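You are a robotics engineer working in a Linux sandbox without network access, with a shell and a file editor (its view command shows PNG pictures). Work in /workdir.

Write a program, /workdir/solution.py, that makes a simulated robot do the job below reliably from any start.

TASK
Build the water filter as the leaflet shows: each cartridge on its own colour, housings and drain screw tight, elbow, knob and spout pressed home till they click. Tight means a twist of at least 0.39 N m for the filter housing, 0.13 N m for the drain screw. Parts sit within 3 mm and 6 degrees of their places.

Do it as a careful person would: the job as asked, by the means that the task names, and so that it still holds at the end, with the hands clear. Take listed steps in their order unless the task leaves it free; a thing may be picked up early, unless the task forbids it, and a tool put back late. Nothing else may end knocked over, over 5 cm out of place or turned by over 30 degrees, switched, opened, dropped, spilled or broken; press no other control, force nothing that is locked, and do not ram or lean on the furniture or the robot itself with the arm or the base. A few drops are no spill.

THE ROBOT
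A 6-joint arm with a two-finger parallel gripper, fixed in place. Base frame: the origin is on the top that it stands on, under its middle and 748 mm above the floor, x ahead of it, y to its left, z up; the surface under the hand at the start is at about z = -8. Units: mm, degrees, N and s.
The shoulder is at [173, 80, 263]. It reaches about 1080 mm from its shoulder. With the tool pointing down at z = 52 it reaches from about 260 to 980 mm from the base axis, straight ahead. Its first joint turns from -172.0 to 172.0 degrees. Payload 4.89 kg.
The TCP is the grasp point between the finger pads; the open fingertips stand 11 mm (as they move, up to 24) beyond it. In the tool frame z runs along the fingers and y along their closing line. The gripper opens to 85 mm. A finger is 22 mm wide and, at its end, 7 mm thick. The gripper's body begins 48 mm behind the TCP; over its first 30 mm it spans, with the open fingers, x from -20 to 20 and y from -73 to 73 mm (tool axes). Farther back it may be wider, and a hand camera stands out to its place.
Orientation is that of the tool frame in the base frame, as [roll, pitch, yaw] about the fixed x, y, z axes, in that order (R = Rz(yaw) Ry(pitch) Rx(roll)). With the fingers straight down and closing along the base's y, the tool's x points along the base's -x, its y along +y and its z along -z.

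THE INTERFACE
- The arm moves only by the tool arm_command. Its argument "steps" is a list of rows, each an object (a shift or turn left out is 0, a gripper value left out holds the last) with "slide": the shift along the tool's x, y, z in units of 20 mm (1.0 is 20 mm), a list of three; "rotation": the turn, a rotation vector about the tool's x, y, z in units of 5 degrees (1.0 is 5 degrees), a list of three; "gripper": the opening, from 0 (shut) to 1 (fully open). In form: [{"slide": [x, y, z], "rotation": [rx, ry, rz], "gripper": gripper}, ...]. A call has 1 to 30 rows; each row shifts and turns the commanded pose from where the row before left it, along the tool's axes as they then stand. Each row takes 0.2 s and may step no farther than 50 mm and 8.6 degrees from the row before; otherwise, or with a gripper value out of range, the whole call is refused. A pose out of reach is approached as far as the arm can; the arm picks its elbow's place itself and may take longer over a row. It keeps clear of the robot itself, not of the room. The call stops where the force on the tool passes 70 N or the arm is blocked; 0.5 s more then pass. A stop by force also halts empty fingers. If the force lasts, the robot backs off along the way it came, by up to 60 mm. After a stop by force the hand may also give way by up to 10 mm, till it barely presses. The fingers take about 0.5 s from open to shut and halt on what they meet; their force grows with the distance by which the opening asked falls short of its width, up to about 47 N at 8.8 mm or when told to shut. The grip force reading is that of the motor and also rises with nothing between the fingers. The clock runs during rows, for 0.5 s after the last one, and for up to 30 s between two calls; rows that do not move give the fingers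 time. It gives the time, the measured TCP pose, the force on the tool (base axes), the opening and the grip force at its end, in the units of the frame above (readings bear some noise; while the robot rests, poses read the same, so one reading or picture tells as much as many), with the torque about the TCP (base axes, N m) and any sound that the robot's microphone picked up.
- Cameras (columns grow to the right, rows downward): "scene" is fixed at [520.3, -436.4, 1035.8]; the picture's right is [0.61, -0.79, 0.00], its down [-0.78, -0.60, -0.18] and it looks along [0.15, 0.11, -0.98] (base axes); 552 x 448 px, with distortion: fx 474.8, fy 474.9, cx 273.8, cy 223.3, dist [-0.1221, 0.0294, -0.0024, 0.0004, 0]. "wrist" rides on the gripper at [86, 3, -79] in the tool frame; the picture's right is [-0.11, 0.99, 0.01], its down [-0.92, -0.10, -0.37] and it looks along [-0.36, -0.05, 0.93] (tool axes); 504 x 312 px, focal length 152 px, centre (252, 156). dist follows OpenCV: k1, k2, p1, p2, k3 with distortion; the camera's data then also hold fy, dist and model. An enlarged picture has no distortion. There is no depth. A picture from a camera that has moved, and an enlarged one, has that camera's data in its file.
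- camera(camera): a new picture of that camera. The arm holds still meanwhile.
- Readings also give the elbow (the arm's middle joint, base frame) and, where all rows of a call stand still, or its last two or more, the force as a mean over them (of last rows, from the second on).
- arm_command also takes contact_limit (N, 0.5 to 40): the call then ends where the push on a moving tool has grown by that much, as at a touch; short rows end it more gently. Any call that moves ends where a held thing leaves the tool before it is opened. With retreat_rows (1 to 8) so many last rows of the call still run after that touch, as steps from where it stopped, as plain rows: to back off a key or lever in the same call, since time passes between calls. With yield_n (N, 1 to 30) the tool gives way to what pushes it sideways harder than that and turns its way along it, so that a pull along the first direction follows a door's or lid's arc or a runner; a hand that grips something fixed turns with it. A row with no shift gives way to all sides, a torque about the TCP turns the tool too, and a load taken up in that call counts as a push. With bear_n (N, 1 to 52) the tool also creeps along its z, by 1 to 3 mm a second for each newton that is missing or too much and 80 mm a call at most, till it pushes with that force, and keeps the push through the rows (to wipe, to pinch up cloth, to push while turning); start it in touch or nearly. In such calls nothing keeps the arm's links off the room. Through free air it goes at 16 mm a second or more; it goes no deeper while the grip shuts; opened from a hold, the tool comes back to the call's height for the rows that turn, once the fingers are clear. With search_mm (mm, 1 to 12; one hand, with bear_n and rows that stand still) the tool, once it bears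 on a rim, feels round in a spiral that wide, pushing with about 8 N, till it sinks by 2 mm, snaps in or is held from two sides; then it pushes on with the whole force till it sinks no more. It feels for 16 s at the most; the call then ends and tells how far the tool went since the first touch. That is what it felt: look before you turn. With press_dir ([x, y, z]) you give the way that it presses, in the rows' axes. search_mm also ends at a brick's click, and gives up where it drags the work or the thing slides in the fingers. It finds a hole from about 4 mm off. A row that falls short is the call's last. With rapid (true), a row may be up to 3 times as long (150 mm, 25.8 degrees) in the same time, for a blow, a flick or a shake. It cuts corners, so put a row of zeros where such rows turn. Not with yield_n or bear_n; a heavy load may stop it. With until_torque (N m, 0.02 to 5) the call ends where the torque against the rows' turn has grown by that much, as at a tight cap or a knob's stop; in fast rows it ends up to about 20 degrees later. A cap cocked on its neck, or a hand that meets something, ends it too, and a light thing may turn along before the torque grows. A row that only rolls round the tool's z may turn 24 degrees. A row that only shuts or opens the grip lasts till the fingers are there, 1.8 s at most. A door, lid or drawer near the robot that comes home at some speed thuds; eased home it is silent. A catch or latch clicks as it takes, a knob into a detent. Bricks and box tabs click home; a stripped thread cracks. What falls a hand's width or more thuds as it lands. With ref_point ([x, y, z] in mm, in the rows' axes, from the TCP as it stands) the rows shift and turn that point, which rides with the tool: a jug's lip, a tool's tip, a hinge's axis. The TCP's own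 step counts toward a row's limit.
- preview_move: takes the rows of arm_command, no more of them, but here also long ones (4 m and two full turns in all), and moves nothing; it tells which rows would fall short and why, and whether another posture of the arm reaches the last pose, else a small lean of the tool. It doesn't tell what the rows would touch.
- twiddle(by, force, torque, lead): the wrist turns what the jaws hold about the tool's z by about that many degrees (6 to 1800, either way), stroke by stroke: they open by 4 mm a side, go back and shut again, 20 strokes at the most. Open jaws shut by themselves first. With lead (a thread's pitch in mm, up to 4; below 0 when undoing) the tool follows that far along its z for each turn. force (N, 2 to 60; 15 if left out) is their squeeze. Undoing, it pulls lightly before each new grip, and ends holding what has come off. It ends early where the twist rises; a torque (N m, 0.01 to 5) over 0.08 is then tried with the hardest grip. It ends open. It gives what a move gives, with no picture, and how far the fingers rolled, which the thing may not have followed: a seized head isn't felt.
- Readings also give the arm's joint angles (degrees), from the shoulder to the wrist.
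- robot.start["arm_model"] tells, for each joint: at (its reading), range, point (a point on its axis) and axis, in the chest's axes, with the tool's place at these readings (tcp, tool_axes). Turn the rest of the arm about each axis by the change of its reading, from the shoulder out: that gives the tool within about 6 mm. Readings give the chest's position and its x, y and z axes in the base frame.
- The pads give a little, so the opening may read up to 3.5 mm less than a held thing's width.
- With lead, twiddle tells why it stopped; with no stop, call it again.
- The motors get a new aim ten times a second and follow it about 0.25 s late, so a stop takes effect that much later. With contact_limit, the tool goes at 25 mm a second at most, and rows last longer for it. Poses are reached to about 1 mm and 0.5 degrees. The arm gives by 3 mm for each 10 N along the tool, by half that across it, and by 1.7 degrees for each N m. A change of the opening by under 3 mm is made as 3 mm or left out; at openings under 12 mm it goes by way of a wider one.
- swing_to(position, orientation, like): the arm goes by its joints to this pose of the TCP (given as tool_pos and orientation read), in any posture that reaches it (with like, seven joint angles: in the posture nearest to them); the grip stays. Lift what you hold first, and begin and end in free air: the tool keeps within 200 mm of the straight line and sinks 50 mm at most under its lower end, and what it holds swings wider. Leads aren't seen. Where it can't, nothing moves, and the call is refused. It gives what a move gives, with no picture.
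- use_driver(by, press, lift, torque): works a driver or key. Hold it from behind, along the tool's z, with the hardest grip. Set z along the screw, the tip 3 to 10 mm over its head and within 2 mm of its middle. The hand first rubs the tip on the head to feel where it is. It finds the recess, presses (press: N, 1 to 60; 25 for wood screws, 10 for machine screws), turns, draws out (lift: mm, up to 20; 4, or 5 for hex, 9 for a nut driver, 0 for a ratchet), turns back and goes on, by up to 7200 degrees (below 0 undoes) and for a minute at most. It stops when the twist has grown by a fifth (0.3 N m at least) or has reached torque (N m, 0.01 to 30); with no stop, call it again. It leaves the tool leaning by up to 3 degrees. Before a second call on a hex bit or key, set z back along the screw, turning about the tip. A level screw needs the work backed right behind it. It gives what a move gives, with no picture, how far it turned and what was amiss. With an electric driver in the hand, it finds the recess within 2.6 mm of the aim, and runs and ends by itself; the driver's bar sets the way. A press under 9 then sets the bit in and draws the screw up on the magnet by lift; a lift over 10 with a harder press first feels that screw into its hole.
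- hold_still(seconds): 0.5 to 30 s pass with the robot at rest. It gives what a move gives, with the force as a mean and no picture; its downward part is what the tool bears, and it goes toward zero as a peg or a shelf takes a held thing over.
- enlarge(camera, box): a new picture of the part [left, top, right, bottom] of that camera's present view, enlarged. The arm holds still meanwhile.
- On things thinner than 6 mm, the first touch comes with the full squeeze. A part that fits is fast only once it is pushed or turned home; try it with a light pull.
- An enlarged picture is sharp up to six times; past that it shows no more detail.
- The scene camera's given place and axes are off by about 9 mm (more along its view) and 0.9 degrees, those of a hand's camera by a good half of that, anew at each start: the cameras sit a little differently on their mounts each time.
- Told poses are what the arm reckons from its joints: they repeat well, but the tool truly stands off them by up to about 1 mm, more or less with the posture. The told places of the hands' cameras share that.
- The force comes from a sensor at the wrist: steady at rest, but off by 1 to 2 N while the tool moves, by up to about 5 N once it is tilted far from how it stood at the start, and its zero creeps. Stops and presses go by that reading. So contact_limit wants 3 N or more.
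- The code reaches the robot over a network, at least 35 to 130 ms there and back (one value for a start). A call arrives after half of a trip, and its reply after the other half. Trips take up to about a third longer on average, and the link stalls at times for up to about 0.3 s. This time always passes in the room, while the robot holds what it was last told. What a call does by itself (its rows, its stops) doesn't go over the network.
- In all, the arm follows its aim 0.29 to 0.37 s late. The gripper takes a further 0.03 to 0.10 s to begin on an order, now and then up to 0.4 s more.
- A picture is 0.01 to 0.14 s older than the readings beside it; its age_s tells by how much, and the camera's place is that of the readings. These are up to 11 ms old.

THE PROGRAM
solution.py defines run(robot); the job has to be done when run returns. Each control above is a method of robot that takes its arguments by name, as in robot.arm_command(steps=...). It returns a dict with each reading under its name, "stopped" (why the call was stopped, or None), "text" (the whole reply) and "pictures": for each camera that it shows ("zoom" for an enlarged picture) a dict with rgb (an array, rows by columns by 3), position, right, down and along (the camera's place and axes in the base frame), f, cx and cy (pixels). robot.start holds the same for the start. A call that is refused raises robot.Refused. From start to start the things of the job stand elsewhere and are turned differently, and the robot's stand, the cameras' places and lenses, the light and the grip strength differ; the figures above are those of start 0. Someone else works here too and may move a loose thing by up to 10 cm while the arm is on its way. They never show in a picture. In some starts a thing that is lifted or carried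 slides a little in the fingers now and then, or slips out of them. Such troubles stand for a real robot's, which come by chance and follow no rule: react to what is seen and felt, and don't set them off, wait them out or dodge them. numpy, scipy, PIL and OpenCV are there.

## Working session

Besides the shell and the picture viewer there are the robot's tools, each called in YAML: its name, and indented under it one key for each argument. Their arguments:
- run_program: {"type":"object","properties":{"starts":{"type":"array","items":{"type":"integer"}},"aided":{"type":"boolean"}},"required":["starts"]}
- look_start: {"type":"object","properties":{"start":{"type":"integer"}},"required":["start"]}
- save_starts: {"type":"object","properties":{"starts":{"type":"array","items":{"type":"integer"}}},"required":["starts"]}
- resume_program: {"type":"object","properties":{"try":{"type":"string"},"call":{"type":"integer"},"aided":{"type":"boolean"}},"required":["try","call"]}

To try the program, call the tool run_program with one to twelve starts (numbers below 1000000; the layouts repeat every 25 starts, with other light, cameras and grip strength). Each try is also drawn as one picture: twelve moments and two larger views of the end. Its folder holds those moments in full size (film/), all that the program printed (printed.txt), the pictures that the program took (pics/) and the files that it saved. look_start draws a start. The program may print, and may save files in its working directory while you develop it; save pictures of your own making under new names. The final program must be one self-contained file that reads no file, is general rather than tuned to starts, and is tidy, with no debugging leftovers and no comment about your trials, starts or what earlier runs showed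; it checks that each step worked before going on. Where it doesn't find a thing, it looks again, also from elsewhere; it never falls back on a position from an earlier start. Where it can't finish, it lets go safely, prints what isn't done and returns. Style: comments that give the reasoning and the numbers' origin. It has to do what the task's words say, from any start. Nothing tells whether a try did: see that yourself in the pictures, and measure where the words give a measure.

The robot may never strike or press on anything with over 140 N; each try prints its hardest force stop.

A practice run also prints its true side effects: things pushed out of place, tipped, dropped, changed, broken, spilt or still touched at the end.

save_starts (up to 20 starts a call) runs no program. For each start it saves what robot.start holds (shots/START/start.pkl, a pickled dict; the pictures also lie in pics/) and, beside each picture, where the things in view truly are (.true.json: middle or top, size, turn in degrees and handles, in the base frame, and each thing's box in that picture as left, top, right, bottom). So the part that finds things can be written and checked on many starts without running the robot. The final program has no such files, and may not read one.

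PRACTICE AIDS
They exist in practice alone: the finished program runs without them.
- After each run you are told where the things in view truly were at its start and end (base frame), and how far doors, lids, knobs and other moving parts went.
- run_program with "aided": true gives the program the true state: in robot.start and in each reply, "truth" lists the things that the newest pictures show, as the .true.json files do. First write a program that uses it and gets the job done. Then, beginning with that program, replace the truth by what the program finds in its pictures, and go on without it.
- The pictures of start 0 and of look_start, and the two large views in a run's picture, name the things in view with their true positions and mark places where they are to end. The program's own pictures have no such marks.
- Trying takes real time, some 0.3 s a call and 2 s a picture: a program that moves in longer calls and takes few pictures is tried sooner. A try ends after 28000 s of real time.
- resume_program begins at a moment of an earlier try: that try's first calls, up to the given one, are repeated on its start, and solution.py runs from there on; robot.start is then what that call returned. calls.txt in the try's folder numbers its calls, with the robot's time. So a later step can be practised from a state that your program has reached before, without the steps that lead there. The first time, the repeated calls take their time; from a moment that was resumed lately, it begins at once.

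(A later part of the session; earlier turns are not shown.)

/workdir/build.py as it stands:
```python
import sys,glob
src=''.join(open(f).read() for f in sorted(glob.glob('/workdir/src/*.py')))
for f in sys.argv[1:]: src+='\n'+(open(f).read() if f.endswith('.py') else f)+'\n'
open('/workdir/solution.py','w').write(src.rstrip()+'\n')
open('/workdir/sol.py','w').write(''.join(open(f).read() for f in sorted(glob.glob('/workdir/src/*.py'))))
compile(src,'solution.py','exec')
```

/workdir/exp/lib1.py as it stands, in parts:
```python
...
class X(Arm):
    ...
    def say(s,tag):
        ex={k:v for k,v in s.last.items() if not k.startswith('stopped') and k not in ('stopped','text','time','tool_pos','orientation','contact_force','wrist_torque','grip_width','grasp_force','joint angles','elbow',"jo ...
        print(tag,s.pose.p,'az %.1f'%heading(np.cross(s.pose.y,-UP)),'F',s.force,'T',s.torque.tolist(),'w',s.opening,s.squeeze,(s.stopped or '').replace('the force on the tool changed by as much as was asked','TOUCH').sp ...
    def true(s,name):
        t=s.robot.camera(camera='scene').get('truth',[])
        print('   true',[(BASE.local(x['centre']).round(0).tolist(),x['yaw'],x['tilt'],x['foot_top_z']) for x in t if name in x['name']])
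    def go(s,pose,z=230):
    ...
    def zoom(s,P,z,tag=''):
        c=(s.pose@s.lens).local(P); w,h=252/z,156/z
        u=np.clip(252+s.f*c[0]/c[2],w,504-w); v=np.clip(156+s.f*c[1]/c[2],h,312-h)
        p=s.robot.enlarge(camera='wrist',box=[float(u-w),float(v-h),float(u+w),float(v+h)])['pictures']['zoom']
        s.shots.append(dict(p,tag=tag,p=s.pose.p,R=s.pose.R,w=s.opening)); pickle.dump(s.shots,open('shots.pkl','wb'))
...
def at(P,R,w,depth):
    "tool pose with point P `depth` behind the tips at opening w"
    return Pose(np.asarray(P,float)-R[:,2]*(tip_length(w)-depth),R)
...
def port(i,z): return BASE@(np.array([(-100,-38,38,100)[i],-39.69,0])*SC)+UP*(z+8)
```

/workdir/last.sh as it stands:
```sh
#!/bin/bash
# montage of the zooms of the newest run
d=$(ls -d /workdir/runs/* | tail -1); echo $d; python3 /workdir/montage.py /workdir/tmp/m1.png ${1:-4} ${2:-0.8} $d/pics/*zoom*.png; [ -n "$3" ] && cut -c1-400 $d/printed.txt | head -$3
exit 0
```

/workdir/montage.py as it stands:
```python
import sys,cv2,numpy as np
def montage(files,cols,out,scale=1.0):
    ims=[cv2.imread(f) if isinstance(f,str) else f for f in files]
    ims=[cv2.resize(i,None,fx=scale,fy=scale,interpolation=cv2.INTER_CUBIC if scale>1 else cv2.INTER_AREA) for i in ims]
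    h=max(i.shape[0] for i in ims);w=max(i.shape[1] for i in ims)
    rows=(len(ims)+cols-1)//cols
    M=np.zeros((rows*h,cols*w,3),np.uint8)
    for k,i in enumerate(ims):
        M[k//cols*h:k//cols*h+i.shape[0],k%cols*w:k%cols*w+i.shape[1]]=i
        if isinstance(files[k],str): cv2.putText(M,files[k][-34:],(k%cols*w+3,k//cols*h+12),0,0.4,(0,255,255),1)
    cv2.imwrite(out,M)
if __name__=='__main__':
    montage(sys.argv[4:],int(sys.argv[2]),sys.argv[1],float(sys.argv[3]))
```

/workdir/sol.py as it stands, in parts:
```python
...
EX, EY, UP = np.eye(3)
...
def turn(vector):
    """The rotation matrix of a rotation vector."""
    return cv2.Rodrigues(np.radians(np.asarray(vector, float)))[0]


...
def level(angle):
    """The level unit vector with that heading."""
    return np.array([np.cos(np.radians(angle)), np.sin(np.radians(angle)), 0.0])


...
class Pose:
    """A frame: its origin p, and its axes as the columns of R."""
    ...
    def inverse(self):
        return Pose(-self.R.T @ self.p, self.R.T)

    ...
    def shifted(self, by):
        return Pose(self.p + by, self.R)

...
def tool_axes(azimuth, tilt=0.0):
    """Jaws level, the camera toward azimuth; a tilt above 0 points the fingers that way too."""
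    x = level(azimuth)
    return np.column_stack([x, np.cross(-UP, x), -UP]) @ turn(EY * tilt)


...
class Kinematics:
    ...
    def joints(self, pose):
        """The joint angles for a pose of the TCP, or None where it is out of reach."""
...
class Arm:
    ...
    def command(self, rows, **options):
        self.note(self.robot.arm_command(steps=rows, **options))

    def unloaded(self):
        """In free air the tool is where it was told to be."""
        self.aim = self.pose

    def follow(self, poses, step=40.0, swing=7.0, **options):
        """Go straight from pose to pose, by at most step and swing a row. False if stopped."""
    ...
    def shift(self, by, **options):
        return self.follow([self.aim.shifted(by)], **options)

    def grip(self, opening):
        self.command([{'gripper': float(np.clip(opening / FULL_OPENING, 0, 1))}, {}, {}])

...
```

```bash
cd /workdir; ./last.sh 4 0.8 60
```

```text
/workdir/runs/010_start0
   true [([-89.0, 28.0, 34.0], 156.0, 0, [23.0, 28.0]), ([-60.0, -162.0, 15.0], 115.0, 0, [4.0, 10.0]), ([32.0, -178.0, 15.0], 124.0, 0, [4.0, 10.0])]
tamp [ 685.4 -273.2   48.2] az 136.8 F [0.1 1.  1.3] T [-0.11, -0.01, -0.01] w 55.2 0.3 stopped in row 10: TOUCH 
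   true [([-89.0, 27.0, 34.0], 156.0, 0, [23.0, 28.0]), ([-60.0, -162.0, 15.0], 115.0, 0, [4.0, 10.0]), ([32.0, -178.0, 15.0], 124.0, 0, [4.0, 10.0])]
   true [([-89.0, 27.0, 34.0], 156.0, 0, [23.0, 28.0]), ([1.0, 28.0, 45.0], 126.0, 18, [25.0, 49.0]), ([32.0, -177.0, 15.0], 123.0, 0, [4.0, 10.0])]
tamp [ 750.4 -334.4   65.1] az 136.6 F [-0.9 -1.   1.4] T [-0.06, 0.0, 0.02] w 55.2 0.9 stopped in row 5: TOUCH 
   true [([-89.0, 27.0, 34.0], 156.0, 0, [23.0, 28.0]), ([-0.0, 27.0, 45.0], 127.0, 14, [27.0, 47.0]), ([32.0, -177.0, 15.0], 123.0, 0, [4.0, 10.0])]
   true [([-89.0, 27.0, 34.0], 156.0, 0, [23.0, 28.0]), ([1.0, 27.0, 34.0], 132.0, 0, [23.0, 28.0]), ([89.0, 27.0, 34.0], 137.0, 0, [23.0, 28.0])]
tamp [ 816.8 -395.2   48.3] az 136.6 F [-0.3 -0.2  1.4] T [-0.02, 0.02, 0.01] w 54.8 0.1 stopped in row 10: TOUCH 
   true [([-89.0, 27.0, 34.0], 156.0, 0, [23.0, 28.0]), ([1.0, 27.0, 34.0], 132.0, 0, [23.0, 28.0]), ([90.0, 26.0, 34.0], 137.0, 0, [23.0, 28.0])]
down [ 676.6 -274.8  127.2] az -169.7 F [1.2 0.4 0.6] T [0.02, 0.07, 0.01] w 14.4 47.1 stopped in row 10: TOUCH 
down [ 741.4 -335.3  125.8] az -170.1 F [ 0.7 -0.3  1.2] T [0.0, 0.13, 0.04] w 14.4 47.2 stopped in row 10: TOUCH 
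down [ 808.1 -396.3  127.1] az -169.8 F [1.7 0.4 1. ] T [-0.02, 0.04, 0.01] w 14.0 46.9 stopped in row 10: TOUCH 
GO FAILED [530.1 -29.6  85.2] az 149.9 F [-0.3  0.5  0.9] T [-0.09, -0.03, 0.01] w 65.6 0.1  
down [ 684.9 -273.2  129.2] az 137.0 F [ 0.1 -0.4  1.2] T [0.03, -0.04, 0.0] w 42.8 46.0 stopped in row 23: TOUCH 
down [ 750.6 -334.5  129.4] az 137.1 F [0.  0.9 1.5] T [-0.07, 0.01, 0.0] w 43.2 46.2 stopped in row 23: TOUCH 
down [ 816.9 -395.   128. ] az 137.4 F [-0.5  0.   0.9] T [-0.03, -0.1, 0.01] w 43.2 46.4  
   true [([-90.0, 27.0, 92.0], -108.0, 0, [36.0, 132.0]), ([1.0, 27.0, 92.0], 38.0, 0, [36.0, 132.0]), ([90.0, 28.0, 92.0], -93.0, 0, [36.0, 132.0])]
   true [([0.0, 0.0, 25.0], -43.0, 0, [-8.0, 42.0])]
[-55.7  41.4 123.7 160.7  45.2  83.9]
GO FAILED [ 577.5 -213.4   24.4] az 38.3 F [ 1.  -0.5 -0.7] T [0.13, 0.07, 0.11] w 80.0 0.1  
grip [ 577.4 -213.4   24.6] az 38.2 F [ 1.7 -0.6 -0.7] T [0.13, 0.18, 0.19] w 59.6 47.0  
lift [ 577.5 -213.7  144.3] az 38.2 F [ 1.9 -0.4 -2.3] T [0.17, 0.1, 0.15] w 59.6 46.6  
stand [ 590.1 -202.3   77.6] az -169.9 F [ 1.2 -0.1 -0.2] T [0.05, 0.07, 0.04] w 59.6 46.8 stopped in row 9: TOUCH 
   true [([-205.0, 17.0, 65.0], -171.0, 0, [-8.0, 122.0]), ([-342.0, -178.0, 29.0], -91.0, 90, [-9.0, 52.0]), ([-37.0, 151.0, 30.0], 110.0, 90, [-8.0, 51.0])]
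nut [ 594.2 -200.7  131.4] az 137.2 F [0.3 0.3 0.5] T [-0.06, 0.05, 0.01] w 39.6 46.3  
down [ 685.2 -273.   175.9] az -70.0 F [0.6 0.2 1. ] T [-0.09, 0.1, 0.0] w 39.2 46.4 stopped in row 25: TOUCH 
twiddle [ 684.9 -272.9  168.4] az 110.4 F [0.1 0.  0.3] T [-0.01, 0.01, 0.0] w 58.0 0.0  {'fingers rolled': 900.0, 'strokes': 6}
strokes: 6
   true [([-89.0, 28.0, 102.0], 163.0, 0, [29.0, 159.0]), ([-342.0, -178.0, 29.0], -91.0, 90, [-9.0, 52.0]), ([-37.0, 151.0, 30.0], 110.0, 90, [-8.0, 51.0])]
twiddle [ 685.3 -273.1  168.4] az 31.0 F [-0.1  0.6  0.4] T [-0.11, -0.03, 0.0] w 58.4 0.1 the twist at the wrist rose to the torque asked for {'fingers rolled': 76.0, 'strokes': 3}
stopped: the twist at the wrist rose to the torque asked for
   true [([-89.0, 26.0, 101.0], 89.0, 0, [28.0, 158.0]), ([-342.0, -178.0, 29.0], -91.0, 90, [-9.0, 52.0]), ([-37.0, 151.0, 30.0], 110.0, 90, [-8.0, 51.0])]
twiddle [ 685.3 -272.8  168.1] az 28.0 F [-0.7  0.8  0.7] T [-0.12, -0.13, 0.0] w 57.6 0.1 the twist at the wrist rose to the torque asked for {'fingers rolled': 0.0, 'strokes': 2}
stopped: the twist at the wrist rose to the torque asked for
   true [([-89.0, 26.0, 101.0], 87.0, 0, [28.0, 158.0]), ([-342.0, -178.0, 29.0], -91.0, 90, [-9.0, 52.0]), ([-37.0, 151.0, 30.0], 110.0, 90, [-8.0, 51.0])]
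   true [([0.0, 3.0, 25.0], -41.0, 0, [-8.0, 42.0])]
[-41.2  38.4 111.5 112.5 117.  -30.6]
grip [ 382.9 -251.9   24.6] az 178.6 F [-1.2  0.4  2.3] T [-0.05, -0.25, 0.01] w 59.6 46.6  
lift [ 382.3 -251.6  143.9] az 178.5 F [-1.   0.1  0.5] T [-0.04, -0.24, 0.0] w 59.6 46.2  
stand [ 357.  -251.4   79.8] az -169.7 F [ 0.7 -0.1  0.9] T [0.07, 0.13, 0.04] w 59.6 46.9 stopped in row 8: TOUCH 
   true [([-89.0, 26.0, 101.0], 87.0, 0, [28.0, 158.0]), ([-342.0, -178.0, 64.0], -169.0, 0, [-8.0, 121.0]), ([-37.0, 151.0, 30.0], 110.0, 90, [-8.0, 51.0])]
nut [ 359.8 -250.3  132.1] az 137.0 F [0. 1. 1.] T [-0.14, 0.0, 0.0] w 39.2 46.5  
down [ 751.5 -332.1  177.4] az -70.3 F [ 2.7  1.8 -1.5] T [-0.06, -0.02, 0.0] w 39.2 46.2 stopped in row 25: TOUCH 
turn [ 751.8 -331.5  175.3] az 20.3 F [3.5 7.2 6.1] T [-0.02, -0.02, 0.04] w 39.2 46.5  
   true [([-89.0, 26.0, 101.0], 87.0, 0, [28.0, 158.0]), ([-1.0, 30.0, 108.0], 75.0, 0, [35.0, 164.0]), ([-37.0, 151.0, 30.0], 110.0, 90, [-8.0, 51.0])]
regrip [ 751.2 -333.   172.4] az -70.0 F [2.7 2.1 2.4] T [-0.09, 0.06, -0.03] w 39.2 46.6  
turn [ 752.  -331.3  169.8] az 20.3 F [3.8 6.3 5.8] T [0.16, -0.11, 0.04] w 39.2 46.6  
   true [([-90.0, 26.0, 101.0], 87.0, 0, [28.0, 158.0]), ([-1.0, 30.0, 105.0], 166.0, 0, [32.0, 162.0]), ([-37.0, 151.0, 30.0], 110.0, 90, [-8.0, 51.0])]
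regrip [ 751.2 -333.   168.2] az -70.1 F [1.3 1.8 4.4] T [-0.01, 0.01, -0.04] w 39.2 46.9  
turn [ 752.1 -331.4  165.6] az 20.2 F [2.8 7.5 7.4] T [0.07, -0.01, 0.04] w 39.2 46.6  
   true [([-90.0, 26.0, 101.0], 87.0, 0, [28.0, 158.0]), ([-1.0, 30.0, 103.0], -104.0, 0, [30.0, 160.0]), ([-37.0, 151.0, 30.0], 110.0, 90, [-8.0, 51.0])]
regrip [ 751.1 -333.   165.8] az -69.9 F [0.5 2.7 5.7] T [-0.16, -0.41, -0.01] w 39.6 46.7  
turn [ 750.  -332.2  164.3] az 108.0 F [ 0.2 -2.8  0. ] T [-0.18, -0.05, -0.9] w 39.2 46.4 stopped in row 20: the torque grew by the amount asked 
   true [([-89.0, 28.0, 101.0], 85.0, 0, [28.0, 158.0]), ([1.0, 27.0, 101.0], 85.0, 0, [28.0, 158.0]), ([-37.0, 151.0, 30.0], 110.0, 90, [-8.0, 51.0])]
   true [([0.0, 0.0, 25.0], -43.0, 0, [-8.0, 42.0])]
[ -17.8   55.1   85.8  160.4  113.3 -131.9]
grip [ 799.3 -196.9   26.3] az -69.9 F [-0.9  0.6  2.2] T [-0.02, -0.1, 0.06] w 59.6 46.6  
lift [ 799.1 -197.1  145.8] az -69.9 F [-0.2  1.3  0.3] T [-0.12, -0.04, -0.01] w 59.6 46.0  
GO FAILED [ 592.2 -199.   142.9] az -169.4 F [3.  2.3 8.1] T [-0.19, 0.78, -0.09] w 59.2 44.1 stopped in row 6: the force on the tool passed its limit at 135 N (the readings are from after the stop) {'stops so far': '1, the hardest at 135 N'}
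stand [ 591.5 -199.7  143.8] az -169.8 F [4.5 1.3 2.1] T [0.03, 0.28, -0.05] w 59.2 43.9 stopped in row 1: TOUCH {'stops so far': '1, the hardest at 135 N'}
```

View /workdir/tmp/m1.png

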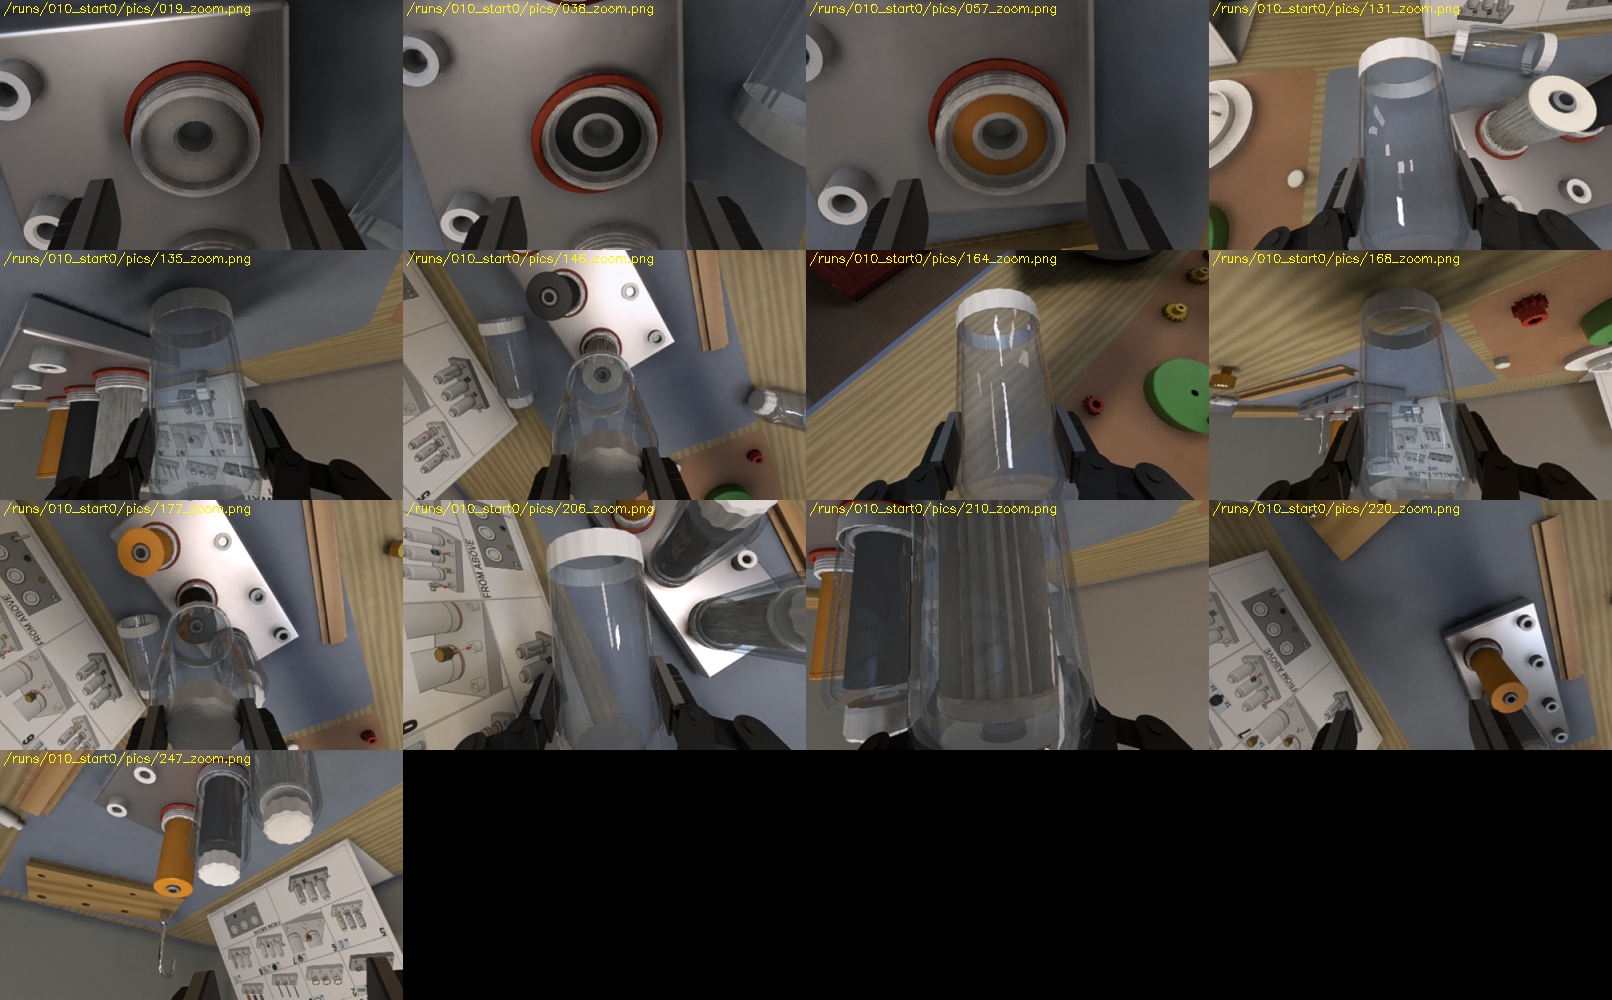

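```bash
cd /workdir
cat > exp/e8.py <<'E'
def press(a,n=14):
    for k in range(n):
        a.heard=''; a.shift(-UP*2); a.say('  press')
        if a.heard or a.force[2]>55: break
def run(robot):
    a=X(robot)
    R=tool_axes(227); a.grip(45); a.go(at([491.7,-466.3,19],R,23,12),120); a.grip(0); a.say('screw'); a.shift(UP*80); a.zoom(a.pose@[0,0,25],4)
    a.go(at(port(1,37+27+5),tool_axes(290),23,12),120); a.zoom(a.pose@[0,0,30],4); a.shift(-UP*18,step=2,contact_limit=4); a.say('down')
    for k in range(5):
        a.command([{'rotation':[0,0,3]}]*18,bear_n=4,until_torque=0.2); a.say('turn'); a.true('screw')
        if a.stopped: break
        a.grip(34); a.command([{'rotation':[0,0,-4.5]}]*12); a.grip(0)
    a.grip(45); a.unloaded(); a.shift(UP*40); a.true('screw')
    a.go(at([592.9,-672.3,23],tool_axes(150),27,14),120); a.grip(0); a.say('knob'); a.shift(UP*80); a.zoom(a.pose@[0,0,25],4)
    a.go(at(port(2,37+31+5),R,27,14),120); a.zoom(a.pose@[0,0,30],4); a.shift(-UP*20,step=2,contact_limit=4); a.say('down'); a.true('knob')
    press(a); a.true('knob'); a.follow([a.pose]); a.grip(50); a.shift(UP*40); a.true('knob')
    # elbow: stem toward heading 15, outlet toward -75
    G=np.array([666-9.0,-592-1.5,1.2]); R=tool_axes(15,58); print(a.kinematics.joints(at(G,R,34,4)))
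    g=at(G+UP*3.5,R,34,3); a.go(g.shifted(UP*10),120); a.follow([g],step=3,contact_limit=4); a.say('at'); a.zoom(G,4); a.grip(0); a.say('elbow'); 
    part=Pose([666+17,-592+13.8,1.2],np.column_stack([level(-75),np.cross(level(195),level(-75)),level(195)])); hold=a.pose.inverse()@part
    a.shift(UP*80); a.zoom(a.pose@[0,0,25],4)
    goal=Pose(port(0,42),turn(UP*(180-42.96))); a.go(goal@hold.inverse(),150); a.zoom(a.pose@[0,0,30],3); a.true('elbow')
    a.shift(-UP*20,step=2,contact_limit=4); a.say('down'); a.true('elbow')
    press(a); a.true('elbow'); a.zoom(a.pose@[0,0,30],3); a.follow([a.pose]); a.grip(50); a.shift(UP*40); a.true('elbow')
    # spout
    foot=np.array([889,-566,-4.])+110.5*level(53); part=Pose(foot,turn(UP*8)@turn(EY*4))
    a.go(Pose(foot+[-90,150,170],tool_axes(120,-35))); a.zoom(part@[25,0,75],1.6)
    a.go(Pose(foot+[-110,-140,170],tool_axes(232,-35))); a.zoom(part@[25,0,75],1.6)
    g=at(part@[6,0,132],tool_axes(188,-40),10,14); print(a.kinematics.joints(g)); a.grip(35); a.go(g); a.zoom(part@[25,0,75],1.2); a.grip(0); a.say('spout'); hold=a.pose.inverse()@part
    a.shift(part.z*30,step=5); a.say('lift'); a.true('spout')
    goal=Pose(port(3,42),turn(UP*(-90-42.96))); a.go(goal@hold.inverse(),280); a.zoom(goal.p,3); a.true('spout')
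    a.shift(-UP*20,step=2,contact_limit=4); a.say('down'); a.true('spout')
    if (a.pose@hold).p[2]>35: a.command([{}]*3,bear_n=8,search_mm=4,press_dir=(a.pose.R.T@-UP).tolist()); a.say('search'); a.unloaded()
    press(a); a.true('spout'); a.zoom(goal.p,3); a.follow([a.pose]); a.grip(40); a.shift(UP*60); a.true('spout'); a.true('base')
    a.go(Pose(port(3,150)+level(-43)*100,tool_axes(-43,-30))); a.zoom(port(3,100),1.3)
    a.go(Pose(port(3,150)+level(160)*100,tool_axes(160,-30))); a.zoom(port(3,100),1.3)
E
python3 build.py exp/lib1.py exp/e8.py
```

```text
(no output)
```

run_program:
  starts: [0]
  aided: true

```text
start 0: the program crashed; ended at 154 s after 99 calls; force stops 0; side effects: none; picture: runs/011_start0/film.png
truly, at the start (base frame, mm): filter base middle [732.0, -354.0, 17.0], turned -43.0 degrees; seal ring middle [530.0, -347.0, 7.0], turned 141.0 degrees; core tube middle [856.0, -679.0, 52.0], turned -34.0 degrees; sediment cartridge middle [529.0, -32.0, 40.0], turned -97.0 degrees; seal ring middle [577.0, -432.0, 7.0], turned 115.0 degrees; core tube middle [900.0, -621.0, 52.0], turned 95.0 degrees; carbon cartridge middle [466.0, -232.0, 40.0], turned 50.0 degrees; seal ring middle [634.0, -506.0, 7.0], turned 124.0 degrees; core tube middle [945.0, -563.0, 52.0], turned -8.0 degrees; resin cartridge middle [671.0, -160.0, 40.0], turned -80.0 degrees; filter housing middle [594.0, -202.0, 22.0], turned -141.0 degrees; filter housing middle [360.0, -251.0, 21.0], turned -91.0 degrees; filter housing middle [807.0, -218.0, 22.0], turned 110.0 degrees; inlet elbow middle [666.0, -592.0, 0.0], turned 105.0 degrees; drain screw middle [491.0, -467.0, 5.0], turned -41.0 degrees; flow knob middle [593.0, -673.0,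 7.0], turned 101.0 degrees
truly, at the end (base frame, mm): filter base middle [732.0, -354.0, 17.0], turned -43.0 degrees; seal ring middle [530.0, -347.0, 7.0], turned 141.0 degrees; core tube middle [856.0, -679.0, 52.0], turned -34.0 degrees; sediment cartridge middle [529.0, -32.0, 40.0], turned -97.0 degrees; seal ring middle [577.0, -432.0, 7.0], turned 115.0 degrees; core tube middle [900.0, -621.0, 52.0], turned 95.0 degrees; carbon cartridge middle [466.0, -232.0, 40.0], turned 50.0 degrees; seal ring middle [634.0, -506.0, 7.0], turned 124.0 degrees; core tube middle [945.0, -563.0, 52.0], turned -8.0 degrees; resin cartridge middle [671.0, -160.0, 40.0], turned -80.0 degrees; filter housing middle [594.0, -202.0, 22.0], turned -141.0 degrees; filter housing middle [360.0, -251.0, 21.0], turned -91.0 degrees; filter housing middle [807.0, -218.0, 22.0], turned 110.0 degrees; inlet elbow middle [608.0, -303.0, 44.0], turned -49.0 degrees; drain screw middle [667.0, -358.0, 40.0], turned 110.0 degrees; flow knob middle [732.0, -419.0, 40.0], turned 175.0 degrees
67.5  72.6 148.4  32.4  99.8]
at [ 639.8 -597.7   16.3] az 15.2 F [ 1.1 -0.3  0.5] T [0.06, 0.16, 0.11] w 50.4 0.0  
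elbow [ 639.8 -597.7   16.3] az 15.2 F [1.  0.1 0.4] T [0.04, 0.14, 0.07] w 34.8 46.8  
   true [([-124.0, -45.0, 70.0], -49.0, 0, [42.0, 82.0])]
down [ 598.7 -314.1   82.3] az -133.0 F [1.2 0.1 0. ] T [0.02, 0.17, 0.09] w 34.8 47.0 stopped in row 6: TOUCH 
   true [([-124.0, -45.0, 63.0], -49.0, 0, [35.0, 75.0])]
  press [ 598.2 -314.3   81.9] az -132.9 F [-1.1  0.7  3.5] T [0.09, 0.18, 0.12] w 34.8 46.9  
  press [ 597.9 -314.3   81.4] az -132.8 F [-3.2  0.2  7.2] T [0.2, 0.16, 0.14] w 34.8 47.0  
  press [ 597.7 -314.4   81.3] az -132.8 F [-4.1  1.1 12.3] T [0.27, 0.11, 0.17] w 34.8 46.9  
  press [ 598.  -314.    73.9] az -133.0 F [-1.3 -1.2 -0.6] T [0.09, 0.16, 0.09] w 34.8 46.3  
  press [ 597.9 -314.1   72.7] az -133.0 F [-3.5 -0.9  1.2] T [0.14, 0.22, 0.13] w 34.8 46.5  
  press [ 597.9 -314.2   72.6] az -132.9 F [-5.3  0.6  6.7] T [0.23, 0.16, 0.16] w 34.8 47.1  
  press [ 597.7 -314.2   72.4] az -133.0 F [-4.4  0.  11. ] T [0.26, 0.07, 0.16] w 34.8 47.1  
  press [ 597.7 -314.5   72.3] az -132.7 F [-7.5  2.9 17.4] T [0.39, 0.07, 0.24] w 34.8 46.8  
  press [ 597.5 -314.5   72.2] az -132.8 F [-6.9  2.4 21.6] T [0.4, -0.03, 0.21] w 34.8 47.2  
  press [ 597.5 -314.7   72. ] az -132.6 F [-9.9  5.3 27.4] T [0.56, -0.02, 0.3] w 34.8 46.7  
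  press [ 597.3 -314.7   71.9] az -132.7 F [-8.6  4.9 32.1] T [0.6, -0.03, 0.28] w 34.8 46.6  
  press [ 597.2 -314.8   71.8] az -132.7 F [-9.3  6.1 37.5] T [0.68, -0.03, 0.32] w 34.8 47.1  
  press [ 596.7 -314.6   70.5] az -132.7 F [-10.9   7.9  40.8] T [0.74, -0.06, 0.29] w 34.8 46.7  {'heard': 'snap'}
  press [ 596.8 -314.7   69.8] az -132.8 F [-12.6  10.7  45.5] T [0.85, -0.04, 0.19] w 34.8 46.9  
   true [([-125.0, -47.0, 52.0], -49.0, 0, [24.0, 64.0])]
   true [([-125.0, -47.0, 52.0], -49.0, 0, [24.0, 64.0])]
Traceback (most recent call last):
  File "solution.py", line 437, in run
    a.go(Pose(foot+[-110,-140,170],tool_axes(232,-35))); a.zoom(part@[25,0,75],1.6)
    ~~~~^^^^^^^^^^^^^^^^^^^^^^^^^^^^^^^^^^^^^^^^^^^^^^^
  File "solution.py", line 386, in go
    n=int(np.abs(qa-qb).max()/6)+2
                 ~~^~~
TypeError: unsupported operand type(s) for -: 'float' and 'NoneType'
```

```bash
cd /workdir; ./last.sh 4 0.8 46
```

```text
/workdir/runs/011_start0
screw [ 492.  -465.8   31.1] az -133.0 F [ 0.  -0.2 -0.1] T [0.01, -0.01, 0.0] w 23.2 47.0  
down [ 666.9 -357.9   73. ] az -70.2 F [-0.8  0.8 -0.8] T [0.03, 0.05, 0.0] w 23.2 46.9 stopped in row 6: TOUCH 
turn [ 666.7 -358.    70.8] az 20.0 F [-3.3 -0.7  3.4] T [-0.02, -0.04, 0.01] w 23.2 47.1  
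   true [([-45.0, -47.0, 53.0], 111.0, 0, [31.0, 59.0])]
turn [ 666.5 -358.2   68.7] az 20.1 F [-1.1  1.   5.6] T [-0.05, 0.08, 0.02] w 23.2 46.7  
   true [([-45.0, -47.0, 52.0], -159.0, 0, [30.0, 57.0])]
turn [ 667.1 -357.9   65.9] az 19.8 F [-0.1  0.5  3.3] T [-0.06, -0.03, 0.02] w 23.2 46.4  
   true [([-45.0, -47.0, 51.0], -70.0, 0, [29.0, 56.0])]
turn [ 666.5 -358.3   63.3] az 19.9 F [-0.8  0.7  2.9] T [-0.03, -0.01, 0.02] w 23.2 46.7  
   true [([-45.0, -47.0, 49.0], 20.0, 0, [28.0, 55.0])]
turn [ 666.7 -358.1   61. ] az 20.1 F [0.2 0.1 3.4] T [0.02, 0.1, 0.02] w 23.2 46.7  
   true [([-45.0, -47.0, 48.0], 110.0, 0, [27.0, 54.0])]
   true [([-45.0, -47.0, 48.0], 110.0, 0, [27.0, 54.0])]
knob [ 593.2 -672.6   33.4] az 150.1 F [0.1 0.8 1.3] T [-0.09, 0.01, 0.0] w 29.2 47.0  
down [ 732.9 -418.9   76.7] az -133.0 F [-0.7  0.6  0.7] T [-0.06, -0.05, 0.02] w 29.2 47.1 stopped in row 5: TOUCH 
   true [([46.0, -47.0, 59.0], 178.0, 1, [35.0, 67.0])]
  press [ 732.9 -418.9   76.7] az -133.0 F [-1.7  1.5  4.7] T [-0.05, -0.01, 0.02] w 29.2 47.0  
  press [ 732.9 -418.9   76.7] az -133.0 F [-2.8  2.4  8.7] T [0.0, 0.02, 0.02] w 29.2 46.1  
  press [ 732.9 -418.9   76.7] az -133.0 F [-4.2  3.5 12.6] T [0.0, 0.03, 0.01] w 29.2 47.3  
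  press [ 732.9 -418.9   76.7] az -133.0 F [-5.2  4.3 16.6] T [0.05, 0.09, 0.02] w 29.2 46.7  
  press [ 732.9 -418.9   76.7] az -133.0 F [-6.5  5.4 20.8] T [0.05, 0.12, 0.01] w 29.2 46.5  
  press [ 732.9 -418.8   76.6] az -133.0 F [-7.7  6.1 24.3] T [0.11, 0.14, 0.01] w 29.2 46.8  
  press [ 732.9 -418.8   76.6] az -133.0 F [-8.9  7.1 28.6] T [0.13, 0.19, 0.01] w 29.2 47.1  
  press [ 732.9 -418.8   76.5] az -133.0 F [-9.8  7.9 32.5] T [0.16, 0.27, 0.0] w 29.2 47.3  
  press [ 732.9 -418.7   76.5] az -133.0 F [-11.2   9.2  36.6] T [0.13, 0.27, 0.0] w 29.2 46.7  
  press [ 732.9 -418.7   76.4] az -133.0 F [-12.6  10.   40.4] T [0.16, 0.3, 0.0] w 29.2 46.9  
  press [ 732.9 -418.6   76.3] az -133.0 F [-13.1  10.3  42.6] T [0.21, 0.32, 0.0] w 29.2 46.9  
  press [ 732.8 -418.6   76.3] az -133.0 F [-14.5  11.3  46.5] T [0.22, 0.31, 0.01] w 29.2 46.7  
  press [ 732.8 -418.6   76.3] az -133.0 F [-15.7  12.2  50.5] T [0.27, 0.34, 0.0] w 29.2 46.5  
  press [ 732.9 -418.4   58.2] az -133.0 F [-2.5  2.7 16.4] T [-0.05, -0.08, 0.04] w 29.2 45.0  {'heard': 'snap'}
   true [([45.0, -46.0, 48.0], 175.0, 0, [24.0, 56.0])]
   true [([45.0, -47.0, 48.0], 175.0, 0, [24.0, 56.0])]
[-69.7  67.5  72.6 148.4  32.4  99.8]
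at [ 639.8 -597.7   16.3] az 15.2 F [ 1.1 -0.3  0.5] T [0.06, 0.16, 0.11] w 50.4 0.0  
elbow [ 639.8 -597.7   16.3] az 15.2 F [1.  0.1 0.4] T [0.04, 0.14, 0.07] w 34.8 46.8  
   true [([-124.0, -45.0, 70.0], -49.0, 0, [42.0, 82.0])]
down [ 598.7 -314.1   82.3] az -133.0 F [1.2 0.1 0. ] T [0.02, 0.17, 0.09] w 34.8 47.0 stopped in row 6: TOUCH 
   true [([-124.0, -45.0, 63.0], -49.0, 0, [35.0, 75.0])]
  press [ 598.2 -314.3   81.9] az -132.9 F [-1.1  0.7  3.5] T [0.09, 0.18, 0.12] w 34.8 46.9  
  press [ 597.9 -314.3   81.4] az -132.8 F [-3.2  0.2  7.2] T [0.2, 0.16, 0.14] w 34.8 47.0  
  press [ 597.7 -314.4   81.3] az -132.8 F [-4.1  1.1 12.3] T [0.27, 0.11, 0.17] w 34.8 46.9  
  press [ 598.  -314.    73.9] az -133.0 F [-1.3 -1.2 -0.6] T [0.09, 0.16, 0.09] w 34.8 46.3  
  press [ 597.9 -314.1   72.7] az -133.0 F [-3.5 -0.9  1.2] T [0.14, 0.22, 0.13] w 34.8 46.5  
  press [ 597.9 -314.2   72.6] az -132.9 F [-5.3  0.6  6.7] T [0.23, 0.16, 0.16] w 34.8 47.1  
  press [ 597.7 -314.2   72.4] az -133.0 F [-4.4  0.  11. ] T [0.26, 0.07, 0.16] w 34.8 47.1  
  press [ 597.7 -314.5   72.3] az -132.7 F [-7.5  2.9 17.4] T [0.39, 0.07, 0.24] w 34.8 46.8  
```

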